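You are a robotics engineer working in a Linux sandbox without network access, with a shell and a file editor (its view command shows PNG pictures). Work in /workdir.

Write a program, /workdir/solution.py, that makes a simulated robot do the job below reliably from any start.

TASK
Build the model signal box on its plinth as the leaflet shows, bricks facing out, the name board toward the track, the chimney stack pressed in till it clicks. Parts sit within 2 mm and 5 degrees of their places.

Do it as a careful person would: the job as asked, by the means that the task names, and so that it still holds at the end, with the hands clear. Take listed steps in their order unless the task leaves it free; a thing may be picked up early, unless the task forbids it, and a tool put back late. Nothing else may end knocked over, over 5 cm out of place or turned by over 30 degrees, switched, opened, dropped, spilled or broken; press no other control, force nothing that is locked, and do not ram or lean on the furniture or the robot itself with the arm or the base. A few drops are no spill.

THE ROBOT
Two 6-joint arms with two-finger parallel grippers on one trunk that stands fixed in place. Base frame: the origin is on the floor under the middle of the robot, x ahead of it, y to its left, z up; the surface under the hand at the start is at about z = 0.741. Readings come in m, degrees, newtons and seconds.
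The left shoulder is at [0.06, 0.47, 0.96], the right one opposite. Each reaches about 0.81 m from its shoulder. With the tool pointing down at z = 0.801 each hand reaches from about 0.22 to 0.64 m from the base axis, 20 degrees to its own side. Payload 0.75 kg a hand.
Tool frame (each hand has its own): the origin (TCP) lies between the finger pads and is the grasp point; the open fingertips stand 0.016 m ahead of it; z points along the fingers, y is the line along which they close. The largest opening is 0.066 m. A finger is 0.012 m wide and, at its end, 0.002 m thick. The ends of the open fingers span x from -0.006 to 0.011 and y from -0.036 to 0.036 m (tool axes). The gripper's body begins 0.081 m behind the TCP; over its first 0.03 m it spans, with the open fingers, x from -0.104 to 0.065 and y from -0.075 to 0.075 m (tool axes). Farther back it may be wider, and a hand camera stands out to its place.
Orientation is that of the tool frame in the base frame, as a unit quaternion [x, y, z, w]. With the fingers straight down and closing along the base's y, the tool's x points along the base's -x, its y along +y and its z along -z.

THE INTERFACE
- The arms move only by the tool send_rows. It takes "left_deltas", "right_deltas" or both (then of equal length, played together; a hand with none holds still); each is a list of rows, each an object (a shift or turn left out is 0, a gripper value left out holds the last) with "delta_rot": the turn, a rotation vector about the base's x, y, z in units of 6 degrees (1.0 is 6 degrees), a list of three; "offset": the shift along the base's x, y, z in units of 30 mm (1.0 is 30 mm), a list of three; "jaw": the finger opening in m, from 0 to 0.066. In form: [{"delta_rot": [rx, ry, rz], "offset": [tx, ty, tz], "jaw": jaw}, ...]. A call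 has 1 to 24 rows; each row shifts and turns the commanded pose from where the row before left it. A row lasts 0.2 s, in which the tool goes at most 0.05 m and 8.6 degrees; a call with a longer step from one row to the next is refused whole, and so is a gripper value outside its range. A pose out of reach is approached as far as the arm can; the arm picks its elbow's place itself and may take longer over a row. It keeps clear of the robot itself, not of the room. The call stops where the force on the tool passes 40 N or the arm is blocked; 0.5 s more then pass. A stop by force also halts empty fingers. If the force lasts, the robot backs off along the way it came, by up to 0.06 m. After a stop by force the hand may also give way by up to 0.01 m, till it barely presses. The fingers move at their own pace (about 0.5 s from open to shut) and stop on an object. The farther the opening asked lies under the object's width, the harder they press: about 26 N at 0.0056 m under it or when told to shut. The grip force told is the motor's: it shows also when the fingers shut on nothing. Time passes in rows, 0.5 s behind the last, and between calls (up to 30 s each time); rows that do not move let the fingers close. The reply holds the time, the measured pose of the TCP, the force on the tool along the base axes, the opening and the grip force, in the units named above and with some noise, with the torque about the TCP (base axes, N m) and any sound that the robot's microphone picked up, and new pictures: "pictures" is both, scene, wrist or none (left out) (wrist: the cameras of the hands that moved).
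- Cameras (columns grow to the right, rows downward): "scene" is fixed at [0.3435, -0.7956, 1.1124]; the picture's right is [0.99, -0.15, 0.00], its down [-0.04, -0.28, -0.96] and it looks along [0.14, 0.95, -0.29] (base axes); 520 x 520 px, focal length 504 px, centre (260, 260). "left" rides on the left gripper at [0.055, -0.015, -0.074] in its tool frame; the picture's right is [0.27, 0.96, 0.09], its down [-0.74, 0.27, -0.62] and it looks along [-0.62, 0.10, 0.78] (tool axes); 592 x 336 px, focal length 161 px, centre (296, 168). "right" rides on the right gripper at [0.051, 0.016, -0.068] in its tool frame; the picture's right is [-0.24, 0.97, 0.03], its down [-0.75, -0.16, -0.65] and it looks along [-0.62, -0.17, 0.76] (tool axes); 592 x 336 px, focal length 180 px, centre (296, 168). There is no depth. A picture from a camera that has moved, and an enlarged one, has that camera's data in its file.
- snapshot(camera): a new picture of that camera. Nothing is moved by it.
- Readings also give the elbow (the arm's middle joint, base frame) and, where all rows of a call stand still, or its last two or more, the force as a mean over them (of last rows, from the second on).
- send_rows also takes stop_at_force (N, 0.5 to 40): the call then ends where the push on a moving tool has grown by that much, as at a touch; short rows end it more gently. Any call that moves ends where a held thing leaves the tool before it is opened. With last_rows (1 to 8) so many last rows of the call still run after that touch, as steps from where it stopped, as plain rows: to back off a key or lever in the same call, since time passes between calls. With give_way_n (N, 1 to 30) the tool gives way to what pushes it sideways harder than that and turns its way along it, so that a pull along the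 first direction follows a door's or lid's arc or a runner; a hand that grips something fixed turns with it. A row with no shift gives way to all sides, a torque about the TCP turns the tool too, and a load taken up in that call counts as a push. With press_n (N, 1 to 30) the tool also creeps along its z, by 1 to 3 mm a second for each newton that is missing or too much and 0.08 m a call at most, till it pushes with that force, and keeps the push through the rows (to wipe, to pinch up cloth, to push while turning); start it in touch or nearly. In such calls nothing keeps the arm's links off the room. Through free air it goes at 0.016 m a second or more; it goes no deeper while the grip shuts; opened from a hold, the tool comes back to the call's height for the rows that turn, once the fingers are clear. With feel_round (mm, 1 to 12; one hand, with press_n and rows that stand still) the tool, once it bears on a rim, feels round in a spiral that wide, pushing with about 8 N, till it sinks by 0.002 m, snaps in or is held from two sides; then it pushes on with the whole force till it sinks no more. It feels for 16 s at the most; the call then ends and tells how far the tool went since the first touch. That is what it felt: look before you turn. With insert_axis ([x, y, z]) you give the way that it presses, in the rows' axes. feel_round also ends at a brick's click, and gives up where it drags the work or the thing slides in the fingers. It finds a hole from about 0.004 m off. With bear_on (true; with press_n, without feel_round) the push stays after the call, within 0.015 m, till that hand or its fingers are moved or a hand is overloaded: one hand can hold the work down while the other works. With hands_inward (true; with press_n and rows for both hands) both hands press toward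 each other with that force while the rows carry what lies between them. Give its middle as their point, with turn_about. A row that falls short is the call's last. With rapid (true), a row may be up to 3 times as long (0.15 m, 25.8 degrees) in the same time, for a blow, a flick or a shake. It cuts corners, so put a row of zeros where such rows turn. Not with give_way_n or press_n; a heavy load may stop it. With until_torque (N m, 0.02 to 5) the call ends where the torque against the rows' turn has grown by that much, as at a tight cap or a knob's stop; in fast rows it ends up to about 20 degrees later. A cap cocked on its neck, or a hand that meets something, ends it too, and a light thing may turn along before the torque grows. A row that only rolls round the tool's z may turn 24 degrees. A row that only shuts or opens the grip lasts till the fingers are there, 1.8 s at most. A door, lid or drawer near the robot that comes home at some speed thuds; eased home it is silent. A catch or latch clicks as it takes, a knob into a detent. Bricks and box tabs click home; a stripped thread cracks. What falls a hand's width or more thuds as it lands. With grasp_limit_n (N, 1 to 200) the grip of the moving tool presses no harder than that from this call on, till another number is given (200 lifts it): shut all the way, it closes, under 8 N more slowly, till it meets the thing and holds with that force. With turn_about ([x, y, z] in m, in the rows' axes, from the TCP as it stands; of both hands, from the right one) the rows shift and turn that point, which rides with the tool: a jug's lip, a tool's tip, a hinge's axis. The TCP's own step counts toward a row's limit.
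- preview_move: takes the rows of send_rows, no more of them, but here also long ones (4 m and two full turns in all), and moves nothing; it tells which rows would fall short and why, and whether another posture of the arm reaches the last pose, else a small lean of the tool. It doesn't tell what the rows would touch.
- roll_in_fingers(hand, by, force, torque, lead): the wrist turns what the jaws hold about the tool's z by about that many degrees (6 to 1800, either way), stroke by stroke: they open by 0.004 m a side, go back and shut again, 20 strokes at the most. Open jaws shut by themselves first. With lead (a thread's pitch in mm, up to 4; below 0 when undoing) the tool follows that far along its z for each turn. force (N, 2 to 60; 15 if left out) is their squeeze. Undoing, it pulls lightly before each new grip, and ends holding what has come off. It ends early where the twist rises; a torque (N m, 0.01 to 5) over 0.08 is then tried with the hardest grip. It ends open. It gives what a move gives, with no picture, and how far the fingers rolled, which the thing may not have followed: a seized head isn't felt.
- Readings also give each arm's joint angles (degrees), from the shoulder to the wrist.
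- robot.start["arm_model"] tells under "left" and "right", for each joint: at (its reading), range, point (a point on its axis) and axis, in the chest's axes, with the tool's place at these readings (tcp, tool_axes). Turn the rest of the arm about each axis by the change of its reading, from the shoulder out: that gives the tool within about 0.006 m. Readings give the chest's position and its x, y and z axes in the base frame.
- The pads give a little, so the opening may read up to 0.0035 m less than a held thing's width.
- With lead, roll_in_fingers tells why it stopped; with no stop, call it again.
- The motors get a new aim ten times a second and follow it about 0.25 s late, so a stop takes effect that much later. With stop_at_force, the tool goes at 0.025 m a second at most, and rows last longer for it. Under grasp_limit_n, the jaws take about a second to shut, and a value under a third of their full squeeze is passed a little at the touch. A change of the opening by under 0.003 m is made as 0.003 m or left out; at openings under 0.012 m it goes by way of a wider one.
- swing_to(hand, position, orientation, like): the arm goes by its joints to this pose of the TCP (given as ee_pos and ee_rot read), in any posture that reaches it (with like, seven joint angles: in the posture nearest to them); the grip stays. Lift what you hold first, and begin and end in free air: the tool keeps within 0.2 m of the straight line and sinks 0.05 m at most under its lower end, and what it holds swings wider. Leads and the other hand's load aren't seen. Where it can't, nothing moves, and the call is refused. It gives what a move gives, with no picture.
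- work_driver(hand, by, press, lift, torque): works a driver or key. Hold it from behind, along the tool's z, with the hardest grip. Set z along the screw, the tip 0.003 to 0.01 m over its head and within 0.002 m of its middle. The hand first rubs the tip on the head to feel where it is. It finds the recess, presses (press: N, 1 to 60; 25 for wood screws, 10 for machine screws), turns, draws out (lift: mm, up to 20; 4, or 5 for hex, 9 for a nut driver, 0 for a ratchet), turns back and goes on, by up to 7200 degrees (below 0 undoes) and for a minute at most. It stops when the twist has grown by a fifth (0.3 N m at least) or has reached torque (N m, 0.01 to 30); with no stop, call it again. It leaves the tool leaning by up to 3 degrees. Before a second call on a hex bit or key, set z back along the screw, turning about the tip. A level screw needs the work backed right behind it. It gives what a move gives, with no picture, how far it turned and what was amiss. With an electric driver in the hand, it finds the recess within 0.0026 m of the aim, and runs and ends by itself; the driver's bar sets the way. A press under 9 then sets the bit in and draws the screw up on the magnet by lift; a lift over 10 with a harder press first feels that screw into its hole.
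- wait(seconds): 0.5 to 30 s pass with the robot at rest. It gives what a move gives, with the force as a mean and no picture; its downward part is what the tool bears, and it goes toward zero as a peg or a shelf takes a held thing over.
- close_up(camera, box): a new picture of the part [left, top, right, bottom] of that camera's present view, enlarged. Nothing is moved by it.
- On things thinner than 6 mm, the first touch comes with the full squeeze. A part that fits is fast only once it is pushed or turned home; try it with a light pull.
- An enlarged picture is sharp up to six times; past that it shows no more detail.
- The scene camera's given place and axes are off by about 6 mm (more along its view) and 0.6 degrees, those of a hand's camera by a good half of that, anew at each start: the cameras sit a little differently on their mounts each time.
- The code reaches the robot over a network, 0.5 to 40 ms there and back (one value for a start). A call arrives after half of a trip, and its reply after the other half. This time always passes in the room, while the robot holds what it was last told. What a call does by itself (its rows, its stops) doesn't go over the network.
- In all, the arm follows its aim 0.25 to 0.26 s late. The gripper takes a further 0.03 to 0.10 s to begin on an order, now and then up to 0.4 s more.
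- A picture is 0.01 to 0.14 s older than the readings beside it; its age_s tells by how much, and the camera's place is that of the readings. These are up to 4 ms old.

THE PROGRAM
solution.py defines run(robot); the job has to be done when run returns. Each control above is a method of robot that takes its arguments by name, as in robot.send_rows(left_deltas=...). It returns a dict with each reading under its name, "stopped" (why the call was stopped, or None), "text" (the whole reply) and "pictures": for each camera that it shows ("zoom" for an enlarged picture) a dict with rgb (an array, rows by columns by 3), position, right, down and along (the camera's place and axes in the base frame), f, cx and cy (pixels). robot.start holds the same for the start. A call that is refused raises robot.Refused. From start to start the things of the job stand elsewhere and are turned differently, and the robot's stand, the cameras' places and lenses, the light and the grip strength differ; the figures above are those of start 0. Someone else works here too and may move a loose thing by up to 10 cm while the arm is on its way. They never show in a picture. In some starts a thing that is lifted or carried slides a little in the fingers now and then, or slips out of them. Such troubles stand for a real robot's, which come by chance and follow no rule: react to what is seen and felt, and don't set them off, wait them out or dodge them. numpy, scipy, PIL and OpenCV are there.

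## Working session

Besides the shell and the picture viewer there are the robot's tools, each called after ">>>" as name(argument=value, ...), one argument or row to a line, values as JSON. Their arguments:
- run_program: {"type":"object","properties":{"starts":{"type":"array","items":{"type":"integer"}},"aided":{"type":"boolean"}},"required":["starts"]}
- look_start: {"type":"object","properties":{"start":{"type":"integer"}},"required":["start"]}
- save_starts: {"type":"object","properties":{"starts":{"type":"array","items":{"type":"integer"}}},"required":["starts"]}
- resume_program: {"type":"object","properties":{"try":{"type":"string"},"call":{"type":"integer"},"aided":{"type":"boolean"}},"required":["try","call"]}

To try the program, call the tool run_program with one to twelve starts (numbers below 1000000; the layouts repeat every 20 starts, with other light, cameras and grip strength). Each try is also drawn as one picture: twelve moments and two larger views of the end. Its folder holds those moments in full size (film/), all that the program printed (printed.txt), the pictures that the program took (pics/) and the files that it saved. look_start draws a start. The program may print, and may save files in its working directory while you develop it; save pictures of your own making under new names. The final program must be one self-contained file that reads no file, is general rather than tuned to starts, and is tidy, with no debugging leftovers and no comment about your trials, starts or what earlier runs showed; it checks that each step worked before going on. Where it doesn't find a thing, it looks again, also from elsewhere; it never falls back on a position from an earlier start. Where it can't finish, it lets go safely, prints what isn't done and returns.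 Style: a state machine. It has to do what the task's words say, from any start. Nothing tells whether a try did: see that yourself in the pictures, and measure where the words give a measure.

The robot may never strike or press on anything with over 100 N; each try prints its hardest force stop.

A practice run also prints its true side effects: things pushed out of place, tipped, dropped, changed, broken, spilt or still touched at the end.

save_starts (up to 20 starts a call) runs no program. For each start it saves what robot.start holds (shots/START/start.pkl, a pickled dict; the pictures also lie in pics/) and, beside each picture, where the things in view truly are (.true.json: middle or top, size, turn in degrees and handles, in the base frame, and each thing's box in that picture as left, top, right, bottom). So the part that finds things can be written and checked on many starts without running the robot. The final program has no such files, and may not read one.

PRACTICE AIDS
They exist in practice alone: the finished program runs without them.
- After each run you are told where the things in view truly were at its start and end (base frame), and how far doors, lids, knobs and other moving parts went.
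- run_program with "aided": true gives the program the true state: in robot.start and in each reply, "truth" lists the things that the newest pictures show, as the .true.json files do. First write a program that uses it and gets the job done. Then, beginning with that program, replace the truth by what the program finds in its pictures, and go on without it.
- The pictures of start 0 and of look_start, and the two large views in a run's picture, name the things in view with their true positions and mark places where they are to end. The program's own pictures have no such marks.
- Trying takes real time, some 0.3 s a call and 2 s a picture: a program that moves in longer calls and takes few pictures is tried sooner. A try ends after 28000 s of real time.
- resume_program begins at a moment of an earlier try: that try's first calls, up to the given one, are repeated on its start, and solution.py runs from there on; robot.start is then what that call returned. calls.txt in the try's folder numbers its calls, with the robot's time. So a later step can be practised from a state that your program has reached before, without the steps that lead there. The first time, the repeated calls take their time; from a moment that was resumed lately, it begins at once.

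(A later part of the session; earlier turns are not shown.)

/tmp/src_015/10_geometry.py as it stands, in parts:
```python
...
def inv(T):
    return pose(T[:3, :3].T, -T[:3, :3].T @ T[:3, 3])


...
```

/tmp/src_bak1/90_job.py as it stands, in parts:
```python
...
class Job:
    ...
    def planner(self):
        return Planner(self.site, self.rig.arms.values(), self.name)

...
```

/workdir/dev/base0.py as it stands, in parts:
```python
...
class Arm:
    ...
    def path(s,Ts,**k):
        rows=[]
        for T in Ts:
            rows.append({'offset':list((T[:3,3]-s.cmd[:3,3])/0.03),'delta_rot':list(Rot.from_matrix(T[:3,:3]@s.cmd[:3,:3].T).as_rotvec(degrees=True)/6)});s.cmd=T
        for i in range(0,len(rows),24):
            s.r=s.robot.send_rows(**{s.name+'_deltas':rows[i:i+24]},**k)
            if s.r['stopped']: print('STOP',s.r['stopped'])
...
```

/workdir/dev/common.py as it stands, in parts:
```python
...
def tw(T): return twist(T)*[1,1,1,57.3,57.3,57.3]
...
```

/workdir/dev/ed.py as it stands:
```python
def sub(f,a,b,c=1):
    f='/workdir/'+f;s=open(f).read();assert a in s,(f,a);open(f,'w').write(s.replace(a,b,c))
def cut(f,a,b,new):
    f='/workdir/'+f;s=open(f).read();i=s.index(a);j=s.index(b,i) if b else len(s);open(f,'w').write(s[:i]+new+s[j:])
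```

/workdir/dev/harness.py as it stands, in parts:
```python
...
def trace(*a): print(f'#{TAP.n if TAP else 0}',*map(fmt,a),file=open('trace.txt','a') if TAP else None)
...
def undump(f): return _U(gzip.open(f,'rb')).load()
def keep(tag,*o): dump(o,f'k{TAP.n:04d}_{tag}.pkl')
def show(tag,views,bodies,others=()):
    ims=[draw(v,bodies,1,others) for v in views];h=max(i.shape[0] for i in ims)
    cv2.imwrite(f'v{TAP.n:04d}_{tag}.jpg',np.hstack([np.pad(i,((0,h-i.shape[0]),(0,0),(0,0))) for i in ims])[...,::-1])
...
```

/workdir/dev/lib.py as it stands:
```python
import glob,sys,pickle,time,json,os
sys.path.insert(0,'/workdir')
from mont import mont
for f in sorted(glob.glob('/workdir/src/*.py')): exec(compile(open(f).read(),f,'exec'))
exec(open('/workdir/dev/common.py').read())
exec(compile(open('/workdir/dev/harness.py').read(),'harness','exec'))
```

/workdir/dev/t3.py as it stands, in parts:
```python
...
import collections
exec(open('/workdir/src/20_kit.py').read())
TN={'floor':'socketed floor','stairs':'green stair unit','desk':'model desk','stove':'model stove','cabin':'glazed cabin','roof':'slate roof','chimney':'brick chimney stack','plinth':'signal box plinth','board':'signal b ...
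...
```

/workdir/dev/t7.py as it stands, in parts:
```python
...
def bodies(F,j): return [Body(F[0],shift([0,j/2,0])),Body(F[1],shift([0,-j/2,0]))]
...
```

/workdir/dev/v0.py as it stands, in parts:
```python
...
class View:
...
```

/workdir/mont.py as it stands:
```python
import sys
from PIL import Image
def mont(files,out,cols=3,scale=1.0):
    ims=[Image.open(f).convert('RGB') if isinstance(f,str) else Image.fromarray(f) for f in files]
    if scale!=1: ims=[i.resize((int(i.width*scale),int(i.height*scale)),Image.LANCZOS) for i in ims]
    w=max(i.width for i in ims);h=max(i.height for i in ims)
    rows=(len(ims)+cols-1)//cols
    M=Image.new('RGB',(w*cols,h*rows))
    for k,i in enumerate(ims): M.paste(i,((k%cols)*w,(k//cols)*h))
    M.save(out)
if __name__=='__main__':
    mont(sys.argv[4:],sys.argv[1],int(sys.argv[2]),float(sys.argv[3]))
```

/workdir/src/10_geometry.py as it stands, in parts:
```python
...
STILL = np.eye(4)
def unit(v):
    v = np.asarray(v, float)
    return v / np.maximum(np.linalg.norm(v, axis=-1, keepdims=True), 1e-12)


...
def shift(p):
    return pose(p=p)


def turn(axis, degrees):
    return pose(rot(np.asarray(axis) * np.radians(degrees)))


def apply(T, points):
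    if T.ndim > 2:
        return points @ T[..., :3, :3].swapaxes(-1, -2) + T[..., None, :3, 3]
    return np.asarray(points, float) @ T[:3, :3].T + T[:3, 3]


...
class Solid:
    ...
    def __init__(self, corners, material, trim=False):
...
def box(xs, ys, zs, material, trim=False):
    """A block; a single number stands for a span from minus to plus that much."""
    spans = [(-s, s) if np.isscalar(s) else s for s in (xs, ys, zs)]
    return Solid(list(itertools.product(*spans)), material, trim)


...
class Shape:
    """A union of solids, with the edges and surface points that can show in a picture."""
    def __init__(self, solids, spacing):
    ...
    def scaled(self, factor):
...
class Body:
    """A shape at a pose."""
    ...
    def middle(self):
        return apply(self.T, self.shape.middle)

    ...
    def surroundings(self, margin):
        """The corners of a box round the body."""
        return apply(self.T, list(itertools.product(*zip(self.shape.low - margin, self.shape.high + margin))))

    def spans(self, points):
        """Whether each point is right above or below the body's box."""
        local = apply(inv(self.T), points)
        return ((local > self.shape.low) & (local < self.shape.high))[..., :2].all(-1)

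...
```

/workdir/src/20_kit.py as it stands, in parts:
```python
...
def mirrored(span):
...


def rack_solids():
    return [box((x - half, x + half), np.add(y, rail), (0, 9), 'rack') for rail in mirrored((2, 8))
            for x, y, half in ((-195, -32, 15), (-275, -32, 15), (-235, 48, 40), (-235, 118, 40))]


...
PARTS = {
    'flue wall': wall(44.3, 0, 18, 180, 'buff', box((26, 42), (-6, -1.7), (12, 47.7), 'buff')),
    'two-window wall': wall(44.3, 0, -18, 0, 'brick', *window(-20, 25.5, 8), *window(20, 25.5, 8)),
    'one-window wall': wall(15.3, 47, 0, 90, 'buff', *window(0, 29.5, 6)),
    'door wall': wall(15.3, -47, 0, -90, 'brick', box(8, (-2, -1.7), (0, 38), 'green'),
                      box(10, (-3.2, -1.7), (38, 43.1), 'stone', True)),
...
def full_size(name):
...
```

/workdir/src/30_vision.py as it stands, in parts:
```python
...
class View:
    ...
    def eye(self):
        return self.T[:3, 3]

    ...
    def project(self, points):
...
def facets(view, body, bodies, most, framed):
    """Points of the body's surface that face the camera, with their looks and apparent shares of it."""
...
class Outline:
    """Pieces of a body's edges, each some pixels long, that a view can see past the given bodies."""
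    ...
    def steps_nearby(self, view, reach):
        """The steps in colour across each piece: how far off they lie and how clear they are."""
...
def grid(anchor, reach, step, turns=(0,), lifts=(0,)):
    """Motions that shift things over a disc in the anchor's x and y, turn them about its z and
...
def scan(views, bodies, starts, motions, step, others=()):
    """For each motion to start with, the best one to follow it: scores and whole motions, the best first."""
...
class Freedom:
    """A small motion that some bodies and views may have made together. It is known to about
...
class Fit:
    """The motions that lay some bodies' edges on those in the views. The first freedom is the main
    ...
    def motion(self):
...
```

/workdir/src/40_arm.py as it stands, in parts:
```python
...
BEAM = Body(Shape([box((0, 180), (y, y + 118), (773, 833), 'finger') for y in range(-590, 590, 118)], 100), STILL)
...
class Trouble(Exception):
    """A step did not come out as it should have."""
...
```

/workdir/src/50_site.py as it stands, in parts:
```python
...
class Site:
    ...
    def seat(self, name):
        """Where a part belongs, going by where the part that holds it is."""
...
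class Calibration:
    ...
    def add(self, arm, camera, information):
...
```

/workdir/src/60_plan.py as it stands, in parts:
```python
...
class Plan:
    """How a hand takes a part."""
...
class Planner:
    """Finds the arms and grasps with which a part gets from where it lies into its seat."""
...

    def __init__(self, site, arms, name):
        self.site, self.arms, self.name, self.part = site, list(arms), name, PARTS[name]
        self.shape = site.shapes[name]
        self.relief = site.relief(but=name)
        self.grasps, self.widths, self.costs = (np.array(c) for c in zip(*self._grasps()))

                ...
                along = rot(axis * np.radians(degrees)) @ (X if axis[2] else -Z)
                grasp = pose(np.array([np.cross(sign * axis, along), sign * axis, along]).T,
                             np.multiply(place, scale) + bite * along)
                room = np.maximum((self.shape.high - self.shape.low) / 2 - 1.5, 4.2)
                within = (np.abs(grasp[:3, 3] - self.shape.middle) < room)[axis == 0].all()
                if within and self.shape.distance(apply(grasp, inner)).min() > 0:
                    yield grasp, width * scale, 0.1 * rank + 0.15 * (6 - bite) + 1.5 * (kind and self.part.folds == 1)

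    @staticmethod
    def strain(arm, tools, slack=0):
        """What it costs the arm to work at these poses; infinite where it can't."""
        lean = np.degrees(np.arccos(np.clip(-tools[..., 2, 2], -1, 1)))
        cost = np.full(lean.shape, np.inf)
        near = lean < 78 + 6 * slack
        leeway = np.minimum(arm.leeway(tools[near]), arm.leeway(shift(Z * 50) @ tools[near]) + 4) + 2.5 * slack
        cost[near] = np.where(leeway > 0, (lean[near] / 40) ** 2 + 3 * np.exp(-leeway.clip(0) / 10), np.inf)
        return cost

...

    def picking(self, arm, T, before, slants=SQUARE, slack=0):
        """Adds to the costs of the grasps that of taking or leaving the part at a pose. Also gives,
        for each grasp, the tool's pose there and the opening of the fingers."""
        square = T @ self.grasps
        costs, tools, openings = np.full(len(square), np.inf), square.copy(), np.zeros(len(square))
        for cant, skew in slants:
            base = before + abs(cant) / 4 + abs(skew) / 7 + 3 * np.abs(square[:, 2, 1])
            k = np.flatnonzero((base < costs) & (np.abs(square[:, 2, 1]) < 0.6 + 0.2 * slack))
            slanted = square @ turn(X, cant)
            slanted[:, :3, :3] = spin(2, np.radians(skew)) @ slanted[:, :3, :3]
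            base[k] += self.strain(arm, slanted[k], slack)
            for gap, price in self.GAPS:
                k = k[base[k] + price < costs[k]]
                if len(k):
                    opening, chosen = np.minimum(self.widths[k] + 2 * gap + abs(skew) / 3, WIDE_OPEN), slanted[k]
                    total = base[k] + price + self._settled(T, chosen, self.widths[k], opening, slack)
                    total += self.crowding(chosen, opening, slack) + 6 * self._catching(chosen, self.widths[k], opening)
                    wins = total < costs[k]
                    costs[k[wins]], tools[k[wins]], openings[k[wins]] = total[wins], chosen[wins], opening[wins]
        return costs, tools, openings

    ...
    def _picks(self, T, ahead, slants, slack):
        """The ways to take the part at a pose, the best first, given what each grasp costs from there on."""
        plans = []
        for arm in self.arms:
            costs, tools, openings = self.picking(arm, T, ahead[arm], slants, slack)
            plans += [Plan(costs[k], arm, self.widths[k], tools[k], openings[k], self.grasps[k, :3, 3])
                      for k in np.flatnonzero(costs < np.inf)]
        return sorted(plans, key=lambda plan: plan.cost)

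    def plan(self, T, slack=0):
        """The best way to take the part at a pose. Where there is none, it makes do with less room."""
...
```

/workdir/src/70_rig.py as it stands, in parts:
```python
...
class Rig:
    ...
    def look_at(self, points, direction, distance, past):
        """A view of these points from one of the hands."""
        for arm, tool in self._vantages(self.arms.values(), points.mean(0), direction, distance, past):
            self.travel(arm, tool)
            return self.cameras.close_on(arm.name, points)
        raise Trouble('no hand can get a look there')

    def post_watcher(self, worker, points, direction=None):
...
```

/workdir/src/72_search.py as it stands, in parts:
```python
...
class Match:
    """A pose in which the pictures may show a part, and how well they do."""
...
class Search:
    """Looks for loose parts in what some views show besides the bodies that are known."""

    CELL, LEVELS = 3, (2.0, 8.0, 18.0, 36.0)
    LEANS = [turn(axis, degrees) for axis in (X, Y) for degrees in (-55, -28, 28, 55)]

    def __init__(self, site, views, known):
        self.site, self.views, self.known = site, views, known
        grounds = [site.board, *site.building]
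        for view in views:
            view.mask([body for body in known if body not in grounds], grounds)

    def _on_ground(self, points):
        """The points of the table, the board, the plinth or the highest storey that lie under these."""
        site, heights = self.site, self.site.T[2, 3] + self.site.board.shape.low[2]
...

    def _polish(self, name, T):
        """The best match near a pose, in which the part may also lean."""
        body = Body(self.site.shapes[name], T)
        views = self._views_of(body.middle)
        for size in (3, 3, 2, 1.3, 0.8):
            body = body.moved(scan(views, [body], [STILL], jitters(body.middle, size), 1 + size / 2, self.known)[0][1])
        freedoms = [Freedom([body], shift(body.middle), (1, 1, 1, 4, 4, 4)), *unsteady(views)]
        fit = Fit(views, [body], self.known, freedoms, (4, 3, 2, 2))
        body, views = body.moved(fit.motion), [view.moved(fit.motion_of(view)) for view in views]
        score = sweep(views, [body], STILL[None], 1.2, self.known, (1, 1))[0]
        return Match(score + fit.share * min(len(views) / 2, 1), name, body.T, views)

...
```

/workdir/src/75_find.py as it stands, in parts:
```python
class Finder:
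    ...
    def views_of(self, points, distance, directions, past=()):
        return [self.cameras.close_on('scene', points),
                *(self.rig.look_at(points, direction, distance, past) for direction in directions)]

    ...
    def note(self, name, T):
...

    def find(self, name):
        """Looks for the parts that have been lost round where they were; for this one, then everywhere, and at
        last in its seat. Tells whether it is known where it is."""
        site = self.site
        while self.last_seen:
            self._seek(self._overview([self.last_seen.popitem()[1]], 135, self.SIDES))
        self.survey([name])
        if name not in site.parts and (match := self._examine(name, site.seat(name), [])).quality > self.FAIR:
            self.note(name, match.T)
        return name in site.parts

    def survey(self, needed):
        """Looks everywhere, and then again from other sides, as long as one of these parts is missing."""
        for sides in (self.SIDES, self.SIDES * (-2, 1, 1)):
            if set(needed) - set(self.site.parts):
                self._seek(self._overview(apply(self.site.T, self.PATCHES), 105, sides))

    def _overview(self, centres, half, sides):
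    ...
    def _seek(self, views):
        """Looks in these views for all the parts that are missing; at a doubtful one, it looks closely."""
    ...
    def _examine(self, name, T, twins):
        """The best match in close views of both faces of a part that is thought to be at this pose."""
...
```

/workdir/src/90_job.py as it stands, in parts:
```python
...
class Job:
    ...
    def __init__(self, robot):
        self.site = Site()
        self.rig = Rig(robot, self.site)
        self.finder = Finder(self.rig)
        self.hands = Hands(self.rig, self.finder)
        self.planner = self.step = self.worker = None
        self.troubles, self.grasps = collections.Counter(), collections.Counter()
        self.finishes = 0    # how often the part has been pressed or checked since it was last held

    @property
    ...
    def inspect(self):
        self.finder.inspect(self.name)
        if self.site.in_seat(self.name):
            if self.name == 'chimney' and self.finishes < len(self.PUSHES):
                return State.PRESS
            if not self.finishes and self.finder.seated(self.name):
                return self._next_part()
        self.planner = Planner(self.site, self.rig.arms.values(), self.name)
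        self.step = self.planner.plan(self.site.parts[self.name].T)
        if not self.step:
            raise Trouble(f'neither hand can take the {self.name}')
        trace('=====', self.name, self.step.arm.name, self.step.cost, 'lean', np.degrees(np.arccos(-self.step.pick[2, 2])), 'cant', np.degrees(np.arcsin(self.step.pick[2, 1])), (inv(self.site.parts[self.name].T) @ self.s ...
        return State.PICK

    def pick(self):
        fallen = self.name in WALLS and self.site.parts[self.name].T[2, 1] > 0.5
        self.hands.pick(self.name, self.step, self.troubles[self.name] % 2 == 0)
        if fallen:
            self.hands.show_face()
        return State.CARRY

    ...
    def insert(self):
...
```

View /tmp/a.png

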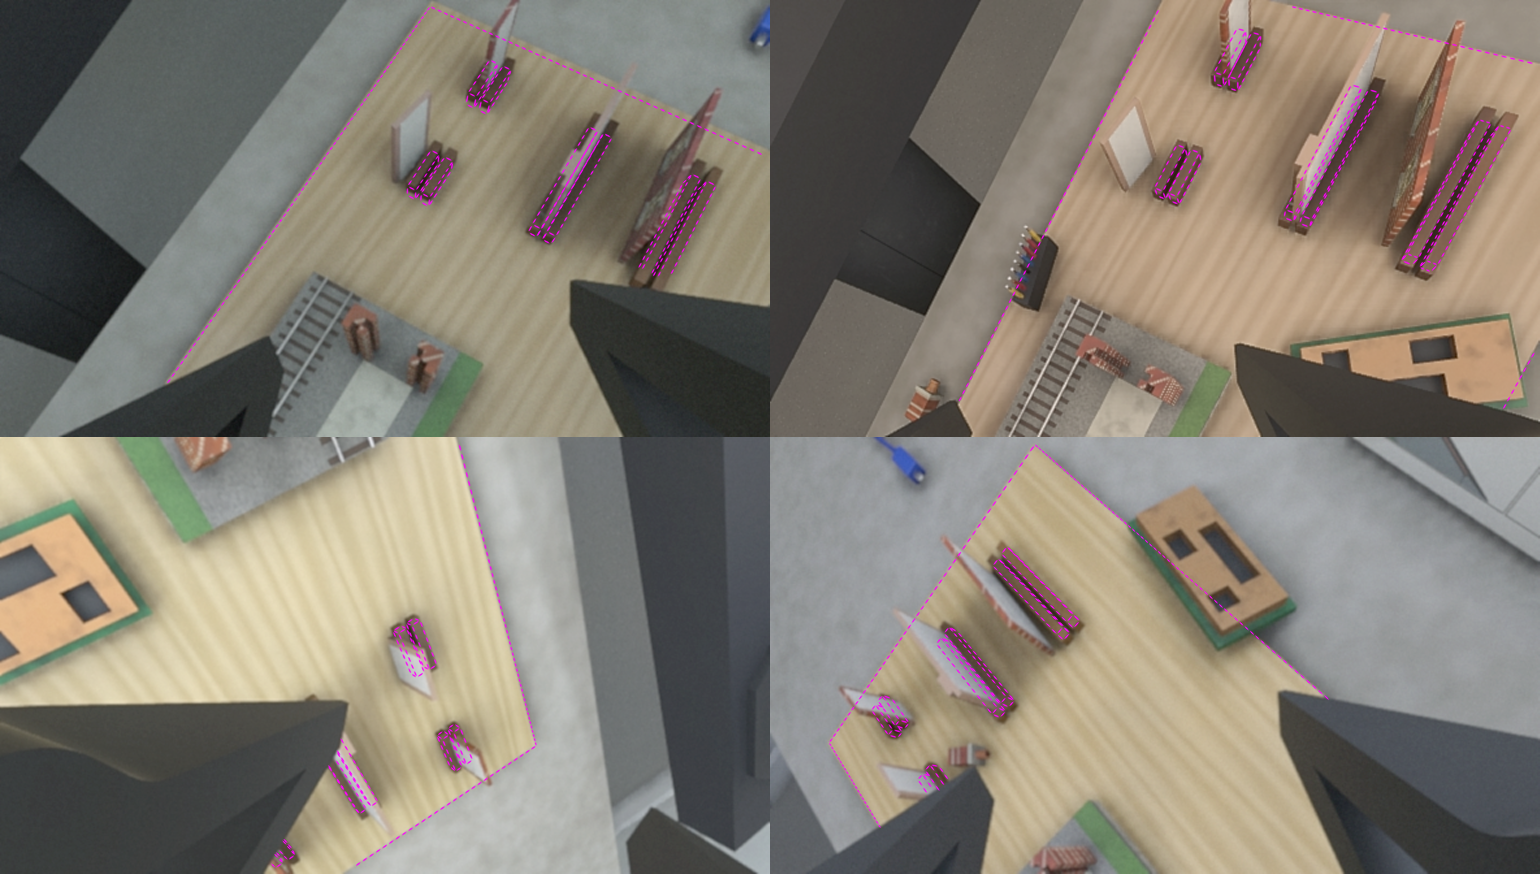

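```bash
cd /workdir/dev && export OMP_NUM_THREADS=1 && cat > t55.py <<'E'
from lib import *
def racks(p):
    hs,hl,a,b,h,x1,x2,x3,y1,y2,y3=p
    return Shape([box((x-half,x+half),np.add(y,r),(0,h),'rack') for r in mirrored((a,b)) for x,y,half in ((x1,y1,hs),(x2,y1,hs),(x3,y2,hl),(x3,y3,hl))],3)
p=np.array([18.3,47.3,2,8,9,-195,-275,-235,-32,48,118.])
D=[]
for f in ['018_start7','018_start3','018_start4','018_start8','018_start9','020_start12','020_start14','021_start16','021_start18','021_start17']:
    site,vs,tr,_=undump(f'/workdir/runs/{f}/survey.pkl')
    views=[v for l in vs for v in l];c=apply(site.T,np.array([-235,30,0])*site.scale)
    for v in sorted(views,key=lambda v:np.abs(v.project(c)/v.size-.5).max())[:4]:
        w=View(v.camera,v.rgb,v.f,v.centre,v.T,[]);w.cast=v.cast;D.append([w,site.T,site.scale])
for it in range(3):
    S=racks(p);sh=[]
    for d in D:
        b=Body(S.scaled(d[2]),d[1]);m=scan([d[0]],[b],[STILL],grid(shift(b.middle),5,1),1.2)[0][1]
        f=Fit([d[0]],[b],[],[Freedom([b],shift(b.middle),(3,3,1,.3,.3,.5))],(4,3,2,2),m);d[1]=f.motion@d[1];sh.append(f.share)
    def score(q):
        S=racks(q);t=0
        for v,T,s in D:
            o=Outline(v,Body(S.scaled(s),T),[Body(S.scaled(s),T)],4)
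            off,cl=o.steps_nearby(v,2);t+=np.average((cl*np.exp(-off**2/1.5)).max(1),weights=o.weights)
        return t/len(D)
    for k in range(len(p)):
        ds=np.arange(-3,3.1,.75)/(it+1);sc=[score(p+d*np.eye(len(p))[k]) for d in ds];p[k]+=ds[np.argmax(sc)]
    print(np.mean(sh),max(sc),p.round(2))
E
python t55.py
```

```text
0.6320214390460297 0.4564781235850047 [  18.3    47.3     2.      8.75    9.   -195.   -275.   -235.    -32.     48.    118.  ]
0.7187049993245489 0.5062499254585501 [  17.92   46.92    2.      8.75    8.62 -195.   -275.   -235.    -32.     48.    118.  ]
0.7321676882532996 0.5140500271952277 [  17.92   46.92    2.      8.75    8.62 -195.   -275.   -235.    -32.     48.    118.  ]
```

```bash
cd /workdir/dev && awk '/STATE SURVEY chimney/{p=1} p' ../runs/036_start47/trace.txt | grep -v "stock\|slide\|RECOVER\|lower \| go \|slid \|anew" | cut -c1-170 | awk '/STATE INSPECT roof/{q++} q<1' | tail -75
```

```text
#2057 refine chimney 0.65 0.43 [-0.16 -0.27 0.38 -1.40 0.44 0.21]
#2062 light 13.60 4.70
#2063 closed 12.40 11.79
#2067 measure 0.74 [0.72 0.74] 0.27 [-1.36 -0.08 0.00 -0.67 0.73 4.23]
#2067 grip vs plan [-1.14 0.05 0.17 -0.68 3.81 -0.68] askew 0.96 33.50
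#2067 STATE CARRY chimney t 4705 cpu 881 MB 595
#2069 carry Way 1.86
#2069 STATE INSERT chimney t 4708 cpu 882 MB 595
#2071 watcher [79.63 13.35 101.20 -77.90 56.72 132.69] [-3.70 -204.72 260.21]
#2073 -- attempt 0 (1, -1) 0.00 4
#2078 measure 0.74 [0.73 0.73 0.68] 0.57 [0.32 0.51 -0.14 0.42 0.10 0.44]
#2078    SEEN [15.77 8.07 7.87 -0.51] togo [3.12 -0.67] depths [-7.95 -9.60 -9.57 -11.21] Fz 2.90
#2080 REPLY None {'heard': 'thud'}
#2083 TROUBLE TEST DROP
#2092 STATE SURVEY chimney t 4760 cpu 890 MB 595
#2103 SEATED roof 0.87 0.92 [0.33 -0.09 0.40 0.02 -0.21 0.08] 0.49 scan 0.89 [-0.00 0.00 0.70]
#2114 seek chimney chimney 1.69 1.69 [-2.97 99.84 5.72]
#2114 STATE INSPECT chimney t 4814 cpu 905 MB 595
#2120 inspect chimney chimney 1.61 [0.25 0.22 0.03 0.50 -0.88 -1.06]
#2120 ===== chimney right 16.58 lean 33.80 cant -5.00 [-0.00 1.54 17.71]
#2120 STATE PICK chimney t 4837 cpu 919 MB 595
#2124 refine chimney 0.82 0.51 [0.00 0.47 -0.29 -0.60 -0.85 -0.21]
#2128 refine chimney 0.83 0.45 [0.67 0.19 -0.58 -0.05 -0.33 -0.05]
#2133 light 13.60 4.10
#2134 closed 12.80 11.79
#2138 measure 0.81 [0.88 0.65] 0.15 [-0.32 -1.09 -1.05 2.74 -4.12 2.94]
#2138 grip vs plan [1.22 -0.14 -2.82 17.82 3.27 19.46] askew 2.48 30.20
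#2138 STATE CARRY chimney t 4874 cpu 921 MB 595
#2140 carry Stopover 7.34
#2140 STATE SET_DOWN chimney t 4877 cpu 922 MB 595
#2146 measure 0.83 [0.83 0.76] 0.39 [-0.35 -0.65 -0.13 0.04 -0.04 -0.30]
#2153 STATE INSPECT chimney t 4907 cpu 923 MB 595
#2160 inspect chimney chimney 1.57 [1.76 0.94 1.45 -0.52 3.66 179.83]
#2160 ===== chimney right 3.39 lean 37.13 cant 0.27 [-0.00 -1.27 15.48]
#2160 STATE PICK chimney t 4922 cpu 926 MB 595
#2164 refine chimney 0.57 0.43 [0.06 -0.20 0.13 -0.21 0.07 -0.35]
#2167 refine chimney 0.79 0.55 [0.16 0.13 0.52 -2.78 -1.57 0.06]
#2172 light 13.60 3.30
#2173 closed 12.40 11.79
#2177 measure 0.76 [0.75 0.74] 0.32 [-0.17 -0.27 -0.02 0.46 -0.46 -0.48]
#2177 grip vs plan [0.04 -0.04 -0.33 0.39 -0.46 0.55] askew 0.68 32.70
#2177 STATE CARRY chimney t 4947 cpu 928 MB 595
#2179 carry Way 1.67
#2179 STATE INSERT chimney t 4949 cpu 928 MB 595
#2181 watcher [-78.67 24.31 64.20 44.51 82.79 -36.22] [-51.33 -228.08 329.86]
#2183 -- attempt 0 (-1, -1) 0.00 4
#2188 measure 0.77 [0.78 0.67 0.78] 0.44 [0.05 0.14 -0.02 0.05 0.14 0.03]
#2188    SEEN [19.33 8.08 -8.06 0.86] togo [2.00 1.30] depths [-11.50 -13.13 -13.15 -14.79] Fz 5.00
#2199 measure 0.75 [0.74 0.69 0.73] 0.29 [-0.12 -0.07 -0.03 -0.01 0.09 -0.42]
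#2199    SEEN [2.52 7.86 -8.23 0.43] togo [0.73 0.58] depths [5.31 3.71 3.62 2.02] Fz 2.70
#2204 measure 0.77 [0.74 0.79 0.69] 0.29 [0.11 -0.09 -0.03 -0.16 0.08 0.60]
#2204    SEEN [1.12 0.82 0.96 -0.10] togo [-0.64 0.43] depths [5.05 4.88 5.25 5.08] Fz 4.80
#2204 STATE RELEASE chimney t 5068 cpu 949 MB 595
#2208 STATE PRESS chimney t 5085 cpu 949 MB 595
#2214 watcher [76.49 4.03 122.14 -96.85 48.96 -134.78] [39.65 -187.20 284.87]
#2221 SEATED chimney 0.75 0.52 [-0.18 -0.08 1.19 0.07 0.36 -0.23] 1.20 scan 0.53 [-0.00 0.00 0.70]
#2227 REPLY None {'heard': 'snap'}
#2227 press 4 [458.70 8.16 929.06] [-2.90 2.60 6.60] 1
#2231 STATE CHECK chimney t 5128 cpu 954 MB 595
#2236 refine chimney 0.74 0.43 [0.44 -0.47 0.20 -0.57 1.07 -0.34]
#2239 refine chimney 0.72 0.37 [0.25 -0.72 0.42 -2.23 0.49 0.26]
#2244 light 12.00 11.50
#2245 closed 11.60 11.79
#2249 measure 0.67 [0.70 0.57] 0.03 [-0.85 0.72 -0.27 -1.10 0.20 -4.42]
#2249 grip vs plan [1.74 -0.25 -3.05 -0.95 -4.61 -0.54] askew 1.10 32.70
#2253 measure 0.68 [0.68 0.66] 0.08 [0.00 0.03 -0.10 -0.53 0.38 -0.05]
#2260 REPLY None {'heard': 'thud, thud'}
#2262 SEATED roof 0.51 -0.11 [0.20 -0.02 6.23 1.33 -0.63 0.34] 6.24 scan -0.11 [-1.00 -0.00 7.70]
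#2271 SEATED roof 0.36 -0.17 [-0.28 1.06 5.15 0.63 -1.29 -0.42] 5.26 scan -0.19 [-1.00 1.00 4.90]
#2271 TROUBLE the roof does not sit right
#2274 STATE SURVEY chimney t 5224 cpu 971 MB 595
#2285 SEATED roof 0.35 -0.26 [-0.13 0.61 -0.18 -1.08 -0.16 -0.12] 0.95 scan -0.18 [-0.00 1.00 7.00]
#2296 seek chimney chimney 0.42 0.42 [326.96 101.57 -16.99]
#2296 seek chimney chimney 0.20 0.20 [-186.23 186.03 -8.50]
#2303 seek chimney chimney 0.52 0.07 [307.80 87.13 -6.87]
```

```bash
cd /workdir && cat > /tmp/e.py <<'E'
import sys; sys.path.insert(0,'/workdir/dev')
from ed import *
sub('src/20_kit.py',"(0, 9), 'rack') for rail in mirrored((2, 8))","(0, 8.7), 'rack') for rail in mirrored((2, 8.9))")
sub('src/20_kit.py',"((-195, -32, 15), (-275, -32, 15), (-235, 48, 40), (-235, 118, 40))","((-195, -32, 18), (-275, -32, 18), (-235, 48, 47), (-235, 118, 47))")
# looks
sub('src/70_rig.py','"""A view of these points from one of the hands."""','"""A view of these points from one of the hands, if either can get one."""')
sub('src/70_rig.py',"        raise Trouble('no hand can get a look there')\n","")
sub('src/75_find.py',"*(self.rig.look_at(points, direction, distance, past) for direction in directions)]","*filter(None, (self.rig.look_at(points, direction, distance, past) for direction in directions))]")
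# openness
S='src/72_search.py'
sub(S,'''    def _polish(self, name, T):''','''    def _openness(self, body, views):
        """The share of a body that the best of the views would show. Nothing lies under the robot's beam."""
        def area(view, others):
            return facets(view, body, others, 200, False)[2].sum()

        shares = [area(view, (*view.blockers, *self.known)) / (area(view, ()) + 1e-3) for view in views]
        return 0 if BEAM.spans(body.middle - X * 4) else max(shares, default=0)

    def _polish(self, name, T):''')
sub(S,"        return Match(score + fit.share * min(len(views) / 2, 1), name, body.T, views)",
"""        doubt = 2 * max(0.65 - self._openness(body, views), 0)
        return Match(score + fit.share * min(len(views) / 2, 1) - doubt, name, body.T, views)""")
sub(S,"""for degrees in (-55, -28, 28, 55)]
""","""for degrees in (-55, -28, 28, 55)]
    ANY_LEANS = [STILL, *LEANS, *(turn(unit(axis), degrees) for axis in (X + Y, X - Y) for degrees in (-42, 42))]
""")
F='src/75_find.py'
cut(F,"    def find(self, name):","    def survey(",'''    def find(self, name):
        """Looks for the parts that have been lost round where they were; for this one, then everywhere, and at
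        last closely round its seat. Tells whether it is known where it is."""
        while self.last_seen:
            self._seek(self._overview([self.last_seen.popitem()[1]], 135, self.SIDES))
        self.survey([name])
        if name not in self.site.parts:
            self._seek_at_seat(name)
        return name in self.site.parts

''')
sub(F,'''    @staticmethod
    def _twins(''','''    def _seek_at_seat(self, name):
        """Looks for a part that has fallen into its seat, or leans on the building somewhere near it."""
        site, body = self.site, Body(self.site.shapes[name], self.site.seat(name))
        directions = np.array([(-0.5, -0.7, 1), (0.7, -0.3, 1), (0, 0.6, 1)]) @ site.T[:3, :3].T
        search = Search(site, self.views_of(body.surroundings(40), 240, directions), site.bodies())
        keep('seat', site, search.views, name)  # dev
        spots = apply(grid(shift(body.middle), 28, 20), body.middle[None])[:, 0]
        match = search.match(name, spots, [], Search.ANY_LEANS, [body.T])
        trace('at seat', name, match.quality, tw(inv(body.T) @ match.T))
        show('seat', search.views, [Body(body.shape, match.T)], site.bodies())
        if match.quality > 0.45 and (match := self._examine(name, match.T, [])).quality > self.FAIR:
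            self.note(name, match.T)

    @staticmethod
    def _twins(''')
# misses
P='src/60_plan.py'
sub(P,"""    def __init__(self, site, arms, name):
        self.site, self.arms, self.name, self.part = site, list(arms), name, PARTS[name]
""","""    def __init__(self, site, arms, name, misses=()):
        self.site, self.arms, self.name, self.part = site, list(arms), name, PARTS[name]
        self.misses = misses    # poses of the tool at which it has failed to take the part
""")
sub(P,'''    def picking(self, arm''','''    def _mistrust(self, tools):
        """What it costs to try again much like in the grasps that have failed."""
        likeness = 0
        for miss in self.misses:
            _, closing, along = np.abs(np.sum(tools[:, :3, :3] * miss[:3, :3], 1)).T > 0.97
            likeness += closing * (1 + along) * (np.linalg.norm(tools[:, :3, 3] - miss[:3, 3], axis=1) < 15)
        return likeness ** 2 / 3

    def picking(self, arm''')
sub(P,"""            plans += [Plan(costs[k], arm,""","""            costs += self._mistrust(tools)
            plans += [Plan(costs[k], arm,""")
J='src/90_job.py'
sub(J,"""        self.finishes = 0    # how""","""        self.misses = []     # where the hands have tried to take the part since it was last held
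        self.finishes = 0    # and how""")
sub(J,"and how often the part has been pressed or checked since it was last held","and how often it has been pressed or checked since then")
sub(J,"""        self.planner = Planner(self.site, self.rig.arms.values(), self.name)
        self.step = self.planner.plan(""","""        self.planner = Planner(self.site, self.rig.arms.values(), self.name, self.misses)
        self.step = self.planner.plan(""")
sub(J,"        self.hands.pick(self.name","        self.misses.append(self.step.pick)\n        self.hands.pick(self.name")
sub(J,"        self.finishes = 0\n        self.grasps","        self.misses, self.finishes = [], 0\n        self.grasps")
E
python /tmp/e.py; grep -n "def turn" -A4 src/10_geometry.py; grep -n "keep(" dev/final.py; cd dev; export OMP_NUM_THREADS=1; cat > t56.py <<'E'
from lib import *
job,_=undump(sys.argv[1]);site=job.site;n=job.name
site.board.shape=full_size('board').scaled(site.scale)
T=site.parts[n].T;M=[]
for i in range(int(sys.argv[2])):
    P=Planner(site,job.rig.arms.values(),n,M);t=time.time()
    s=P.plan(T);print(n,s.arm.name,*map(fmt,(s.cost,s.width,s.opening,np.degrees(np.arccos(-s.pick[2,2])),(inv(T)@s.pick)[:3,3],time.time()-t)));M.append(s.pick)
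E
python t56.py ../runs/036_start57/k0596_INSPECT.pkl 3
```

```text
34:def turn(axis, degrees):
35-    return pose(rot(np.asarray(axis) * np.radians(degrees)))
36-
37-
38-def apply(T, points):
door wall left 14.22 29.74 53.74 7.71 [0.00 -2.00 23.18] 40.71
door wall left 15.55 29.74 53.74 7.71 [0.00 -2.00 23.18] 34.92
door wall left 16.74 29.74 53.74 22.62 [0.00 -1.93 23.69] 35.06
```

```bash
cd /workdir && wc -l src/*.py && cat dev/conf.py && cat build.sh
```

```text
    22 src/00_head.py
   258 src/10_geometry.py
   200 src/20_kit.py
   348 src/30_vision.py
   271 src/40_arm.py
   226 src/50_site.py
   307 src/60_plan.py
   243 src/70_rig.py
   155 src/72_search.py
   243 src/75_find.py
   324 src/80_hands.py
   204 src/90_job.py
  2801 total
RESUME=('026_start77/k0446','job.hands.show_face();job.run(State.CARRY)',('INSERT','two-window wall'))
#!/bin/sh
cd /workdir; cat src/*.py dev/common.py dev/harness.py dev/$1.py > solution.py; python -m py_compile solution.py
```

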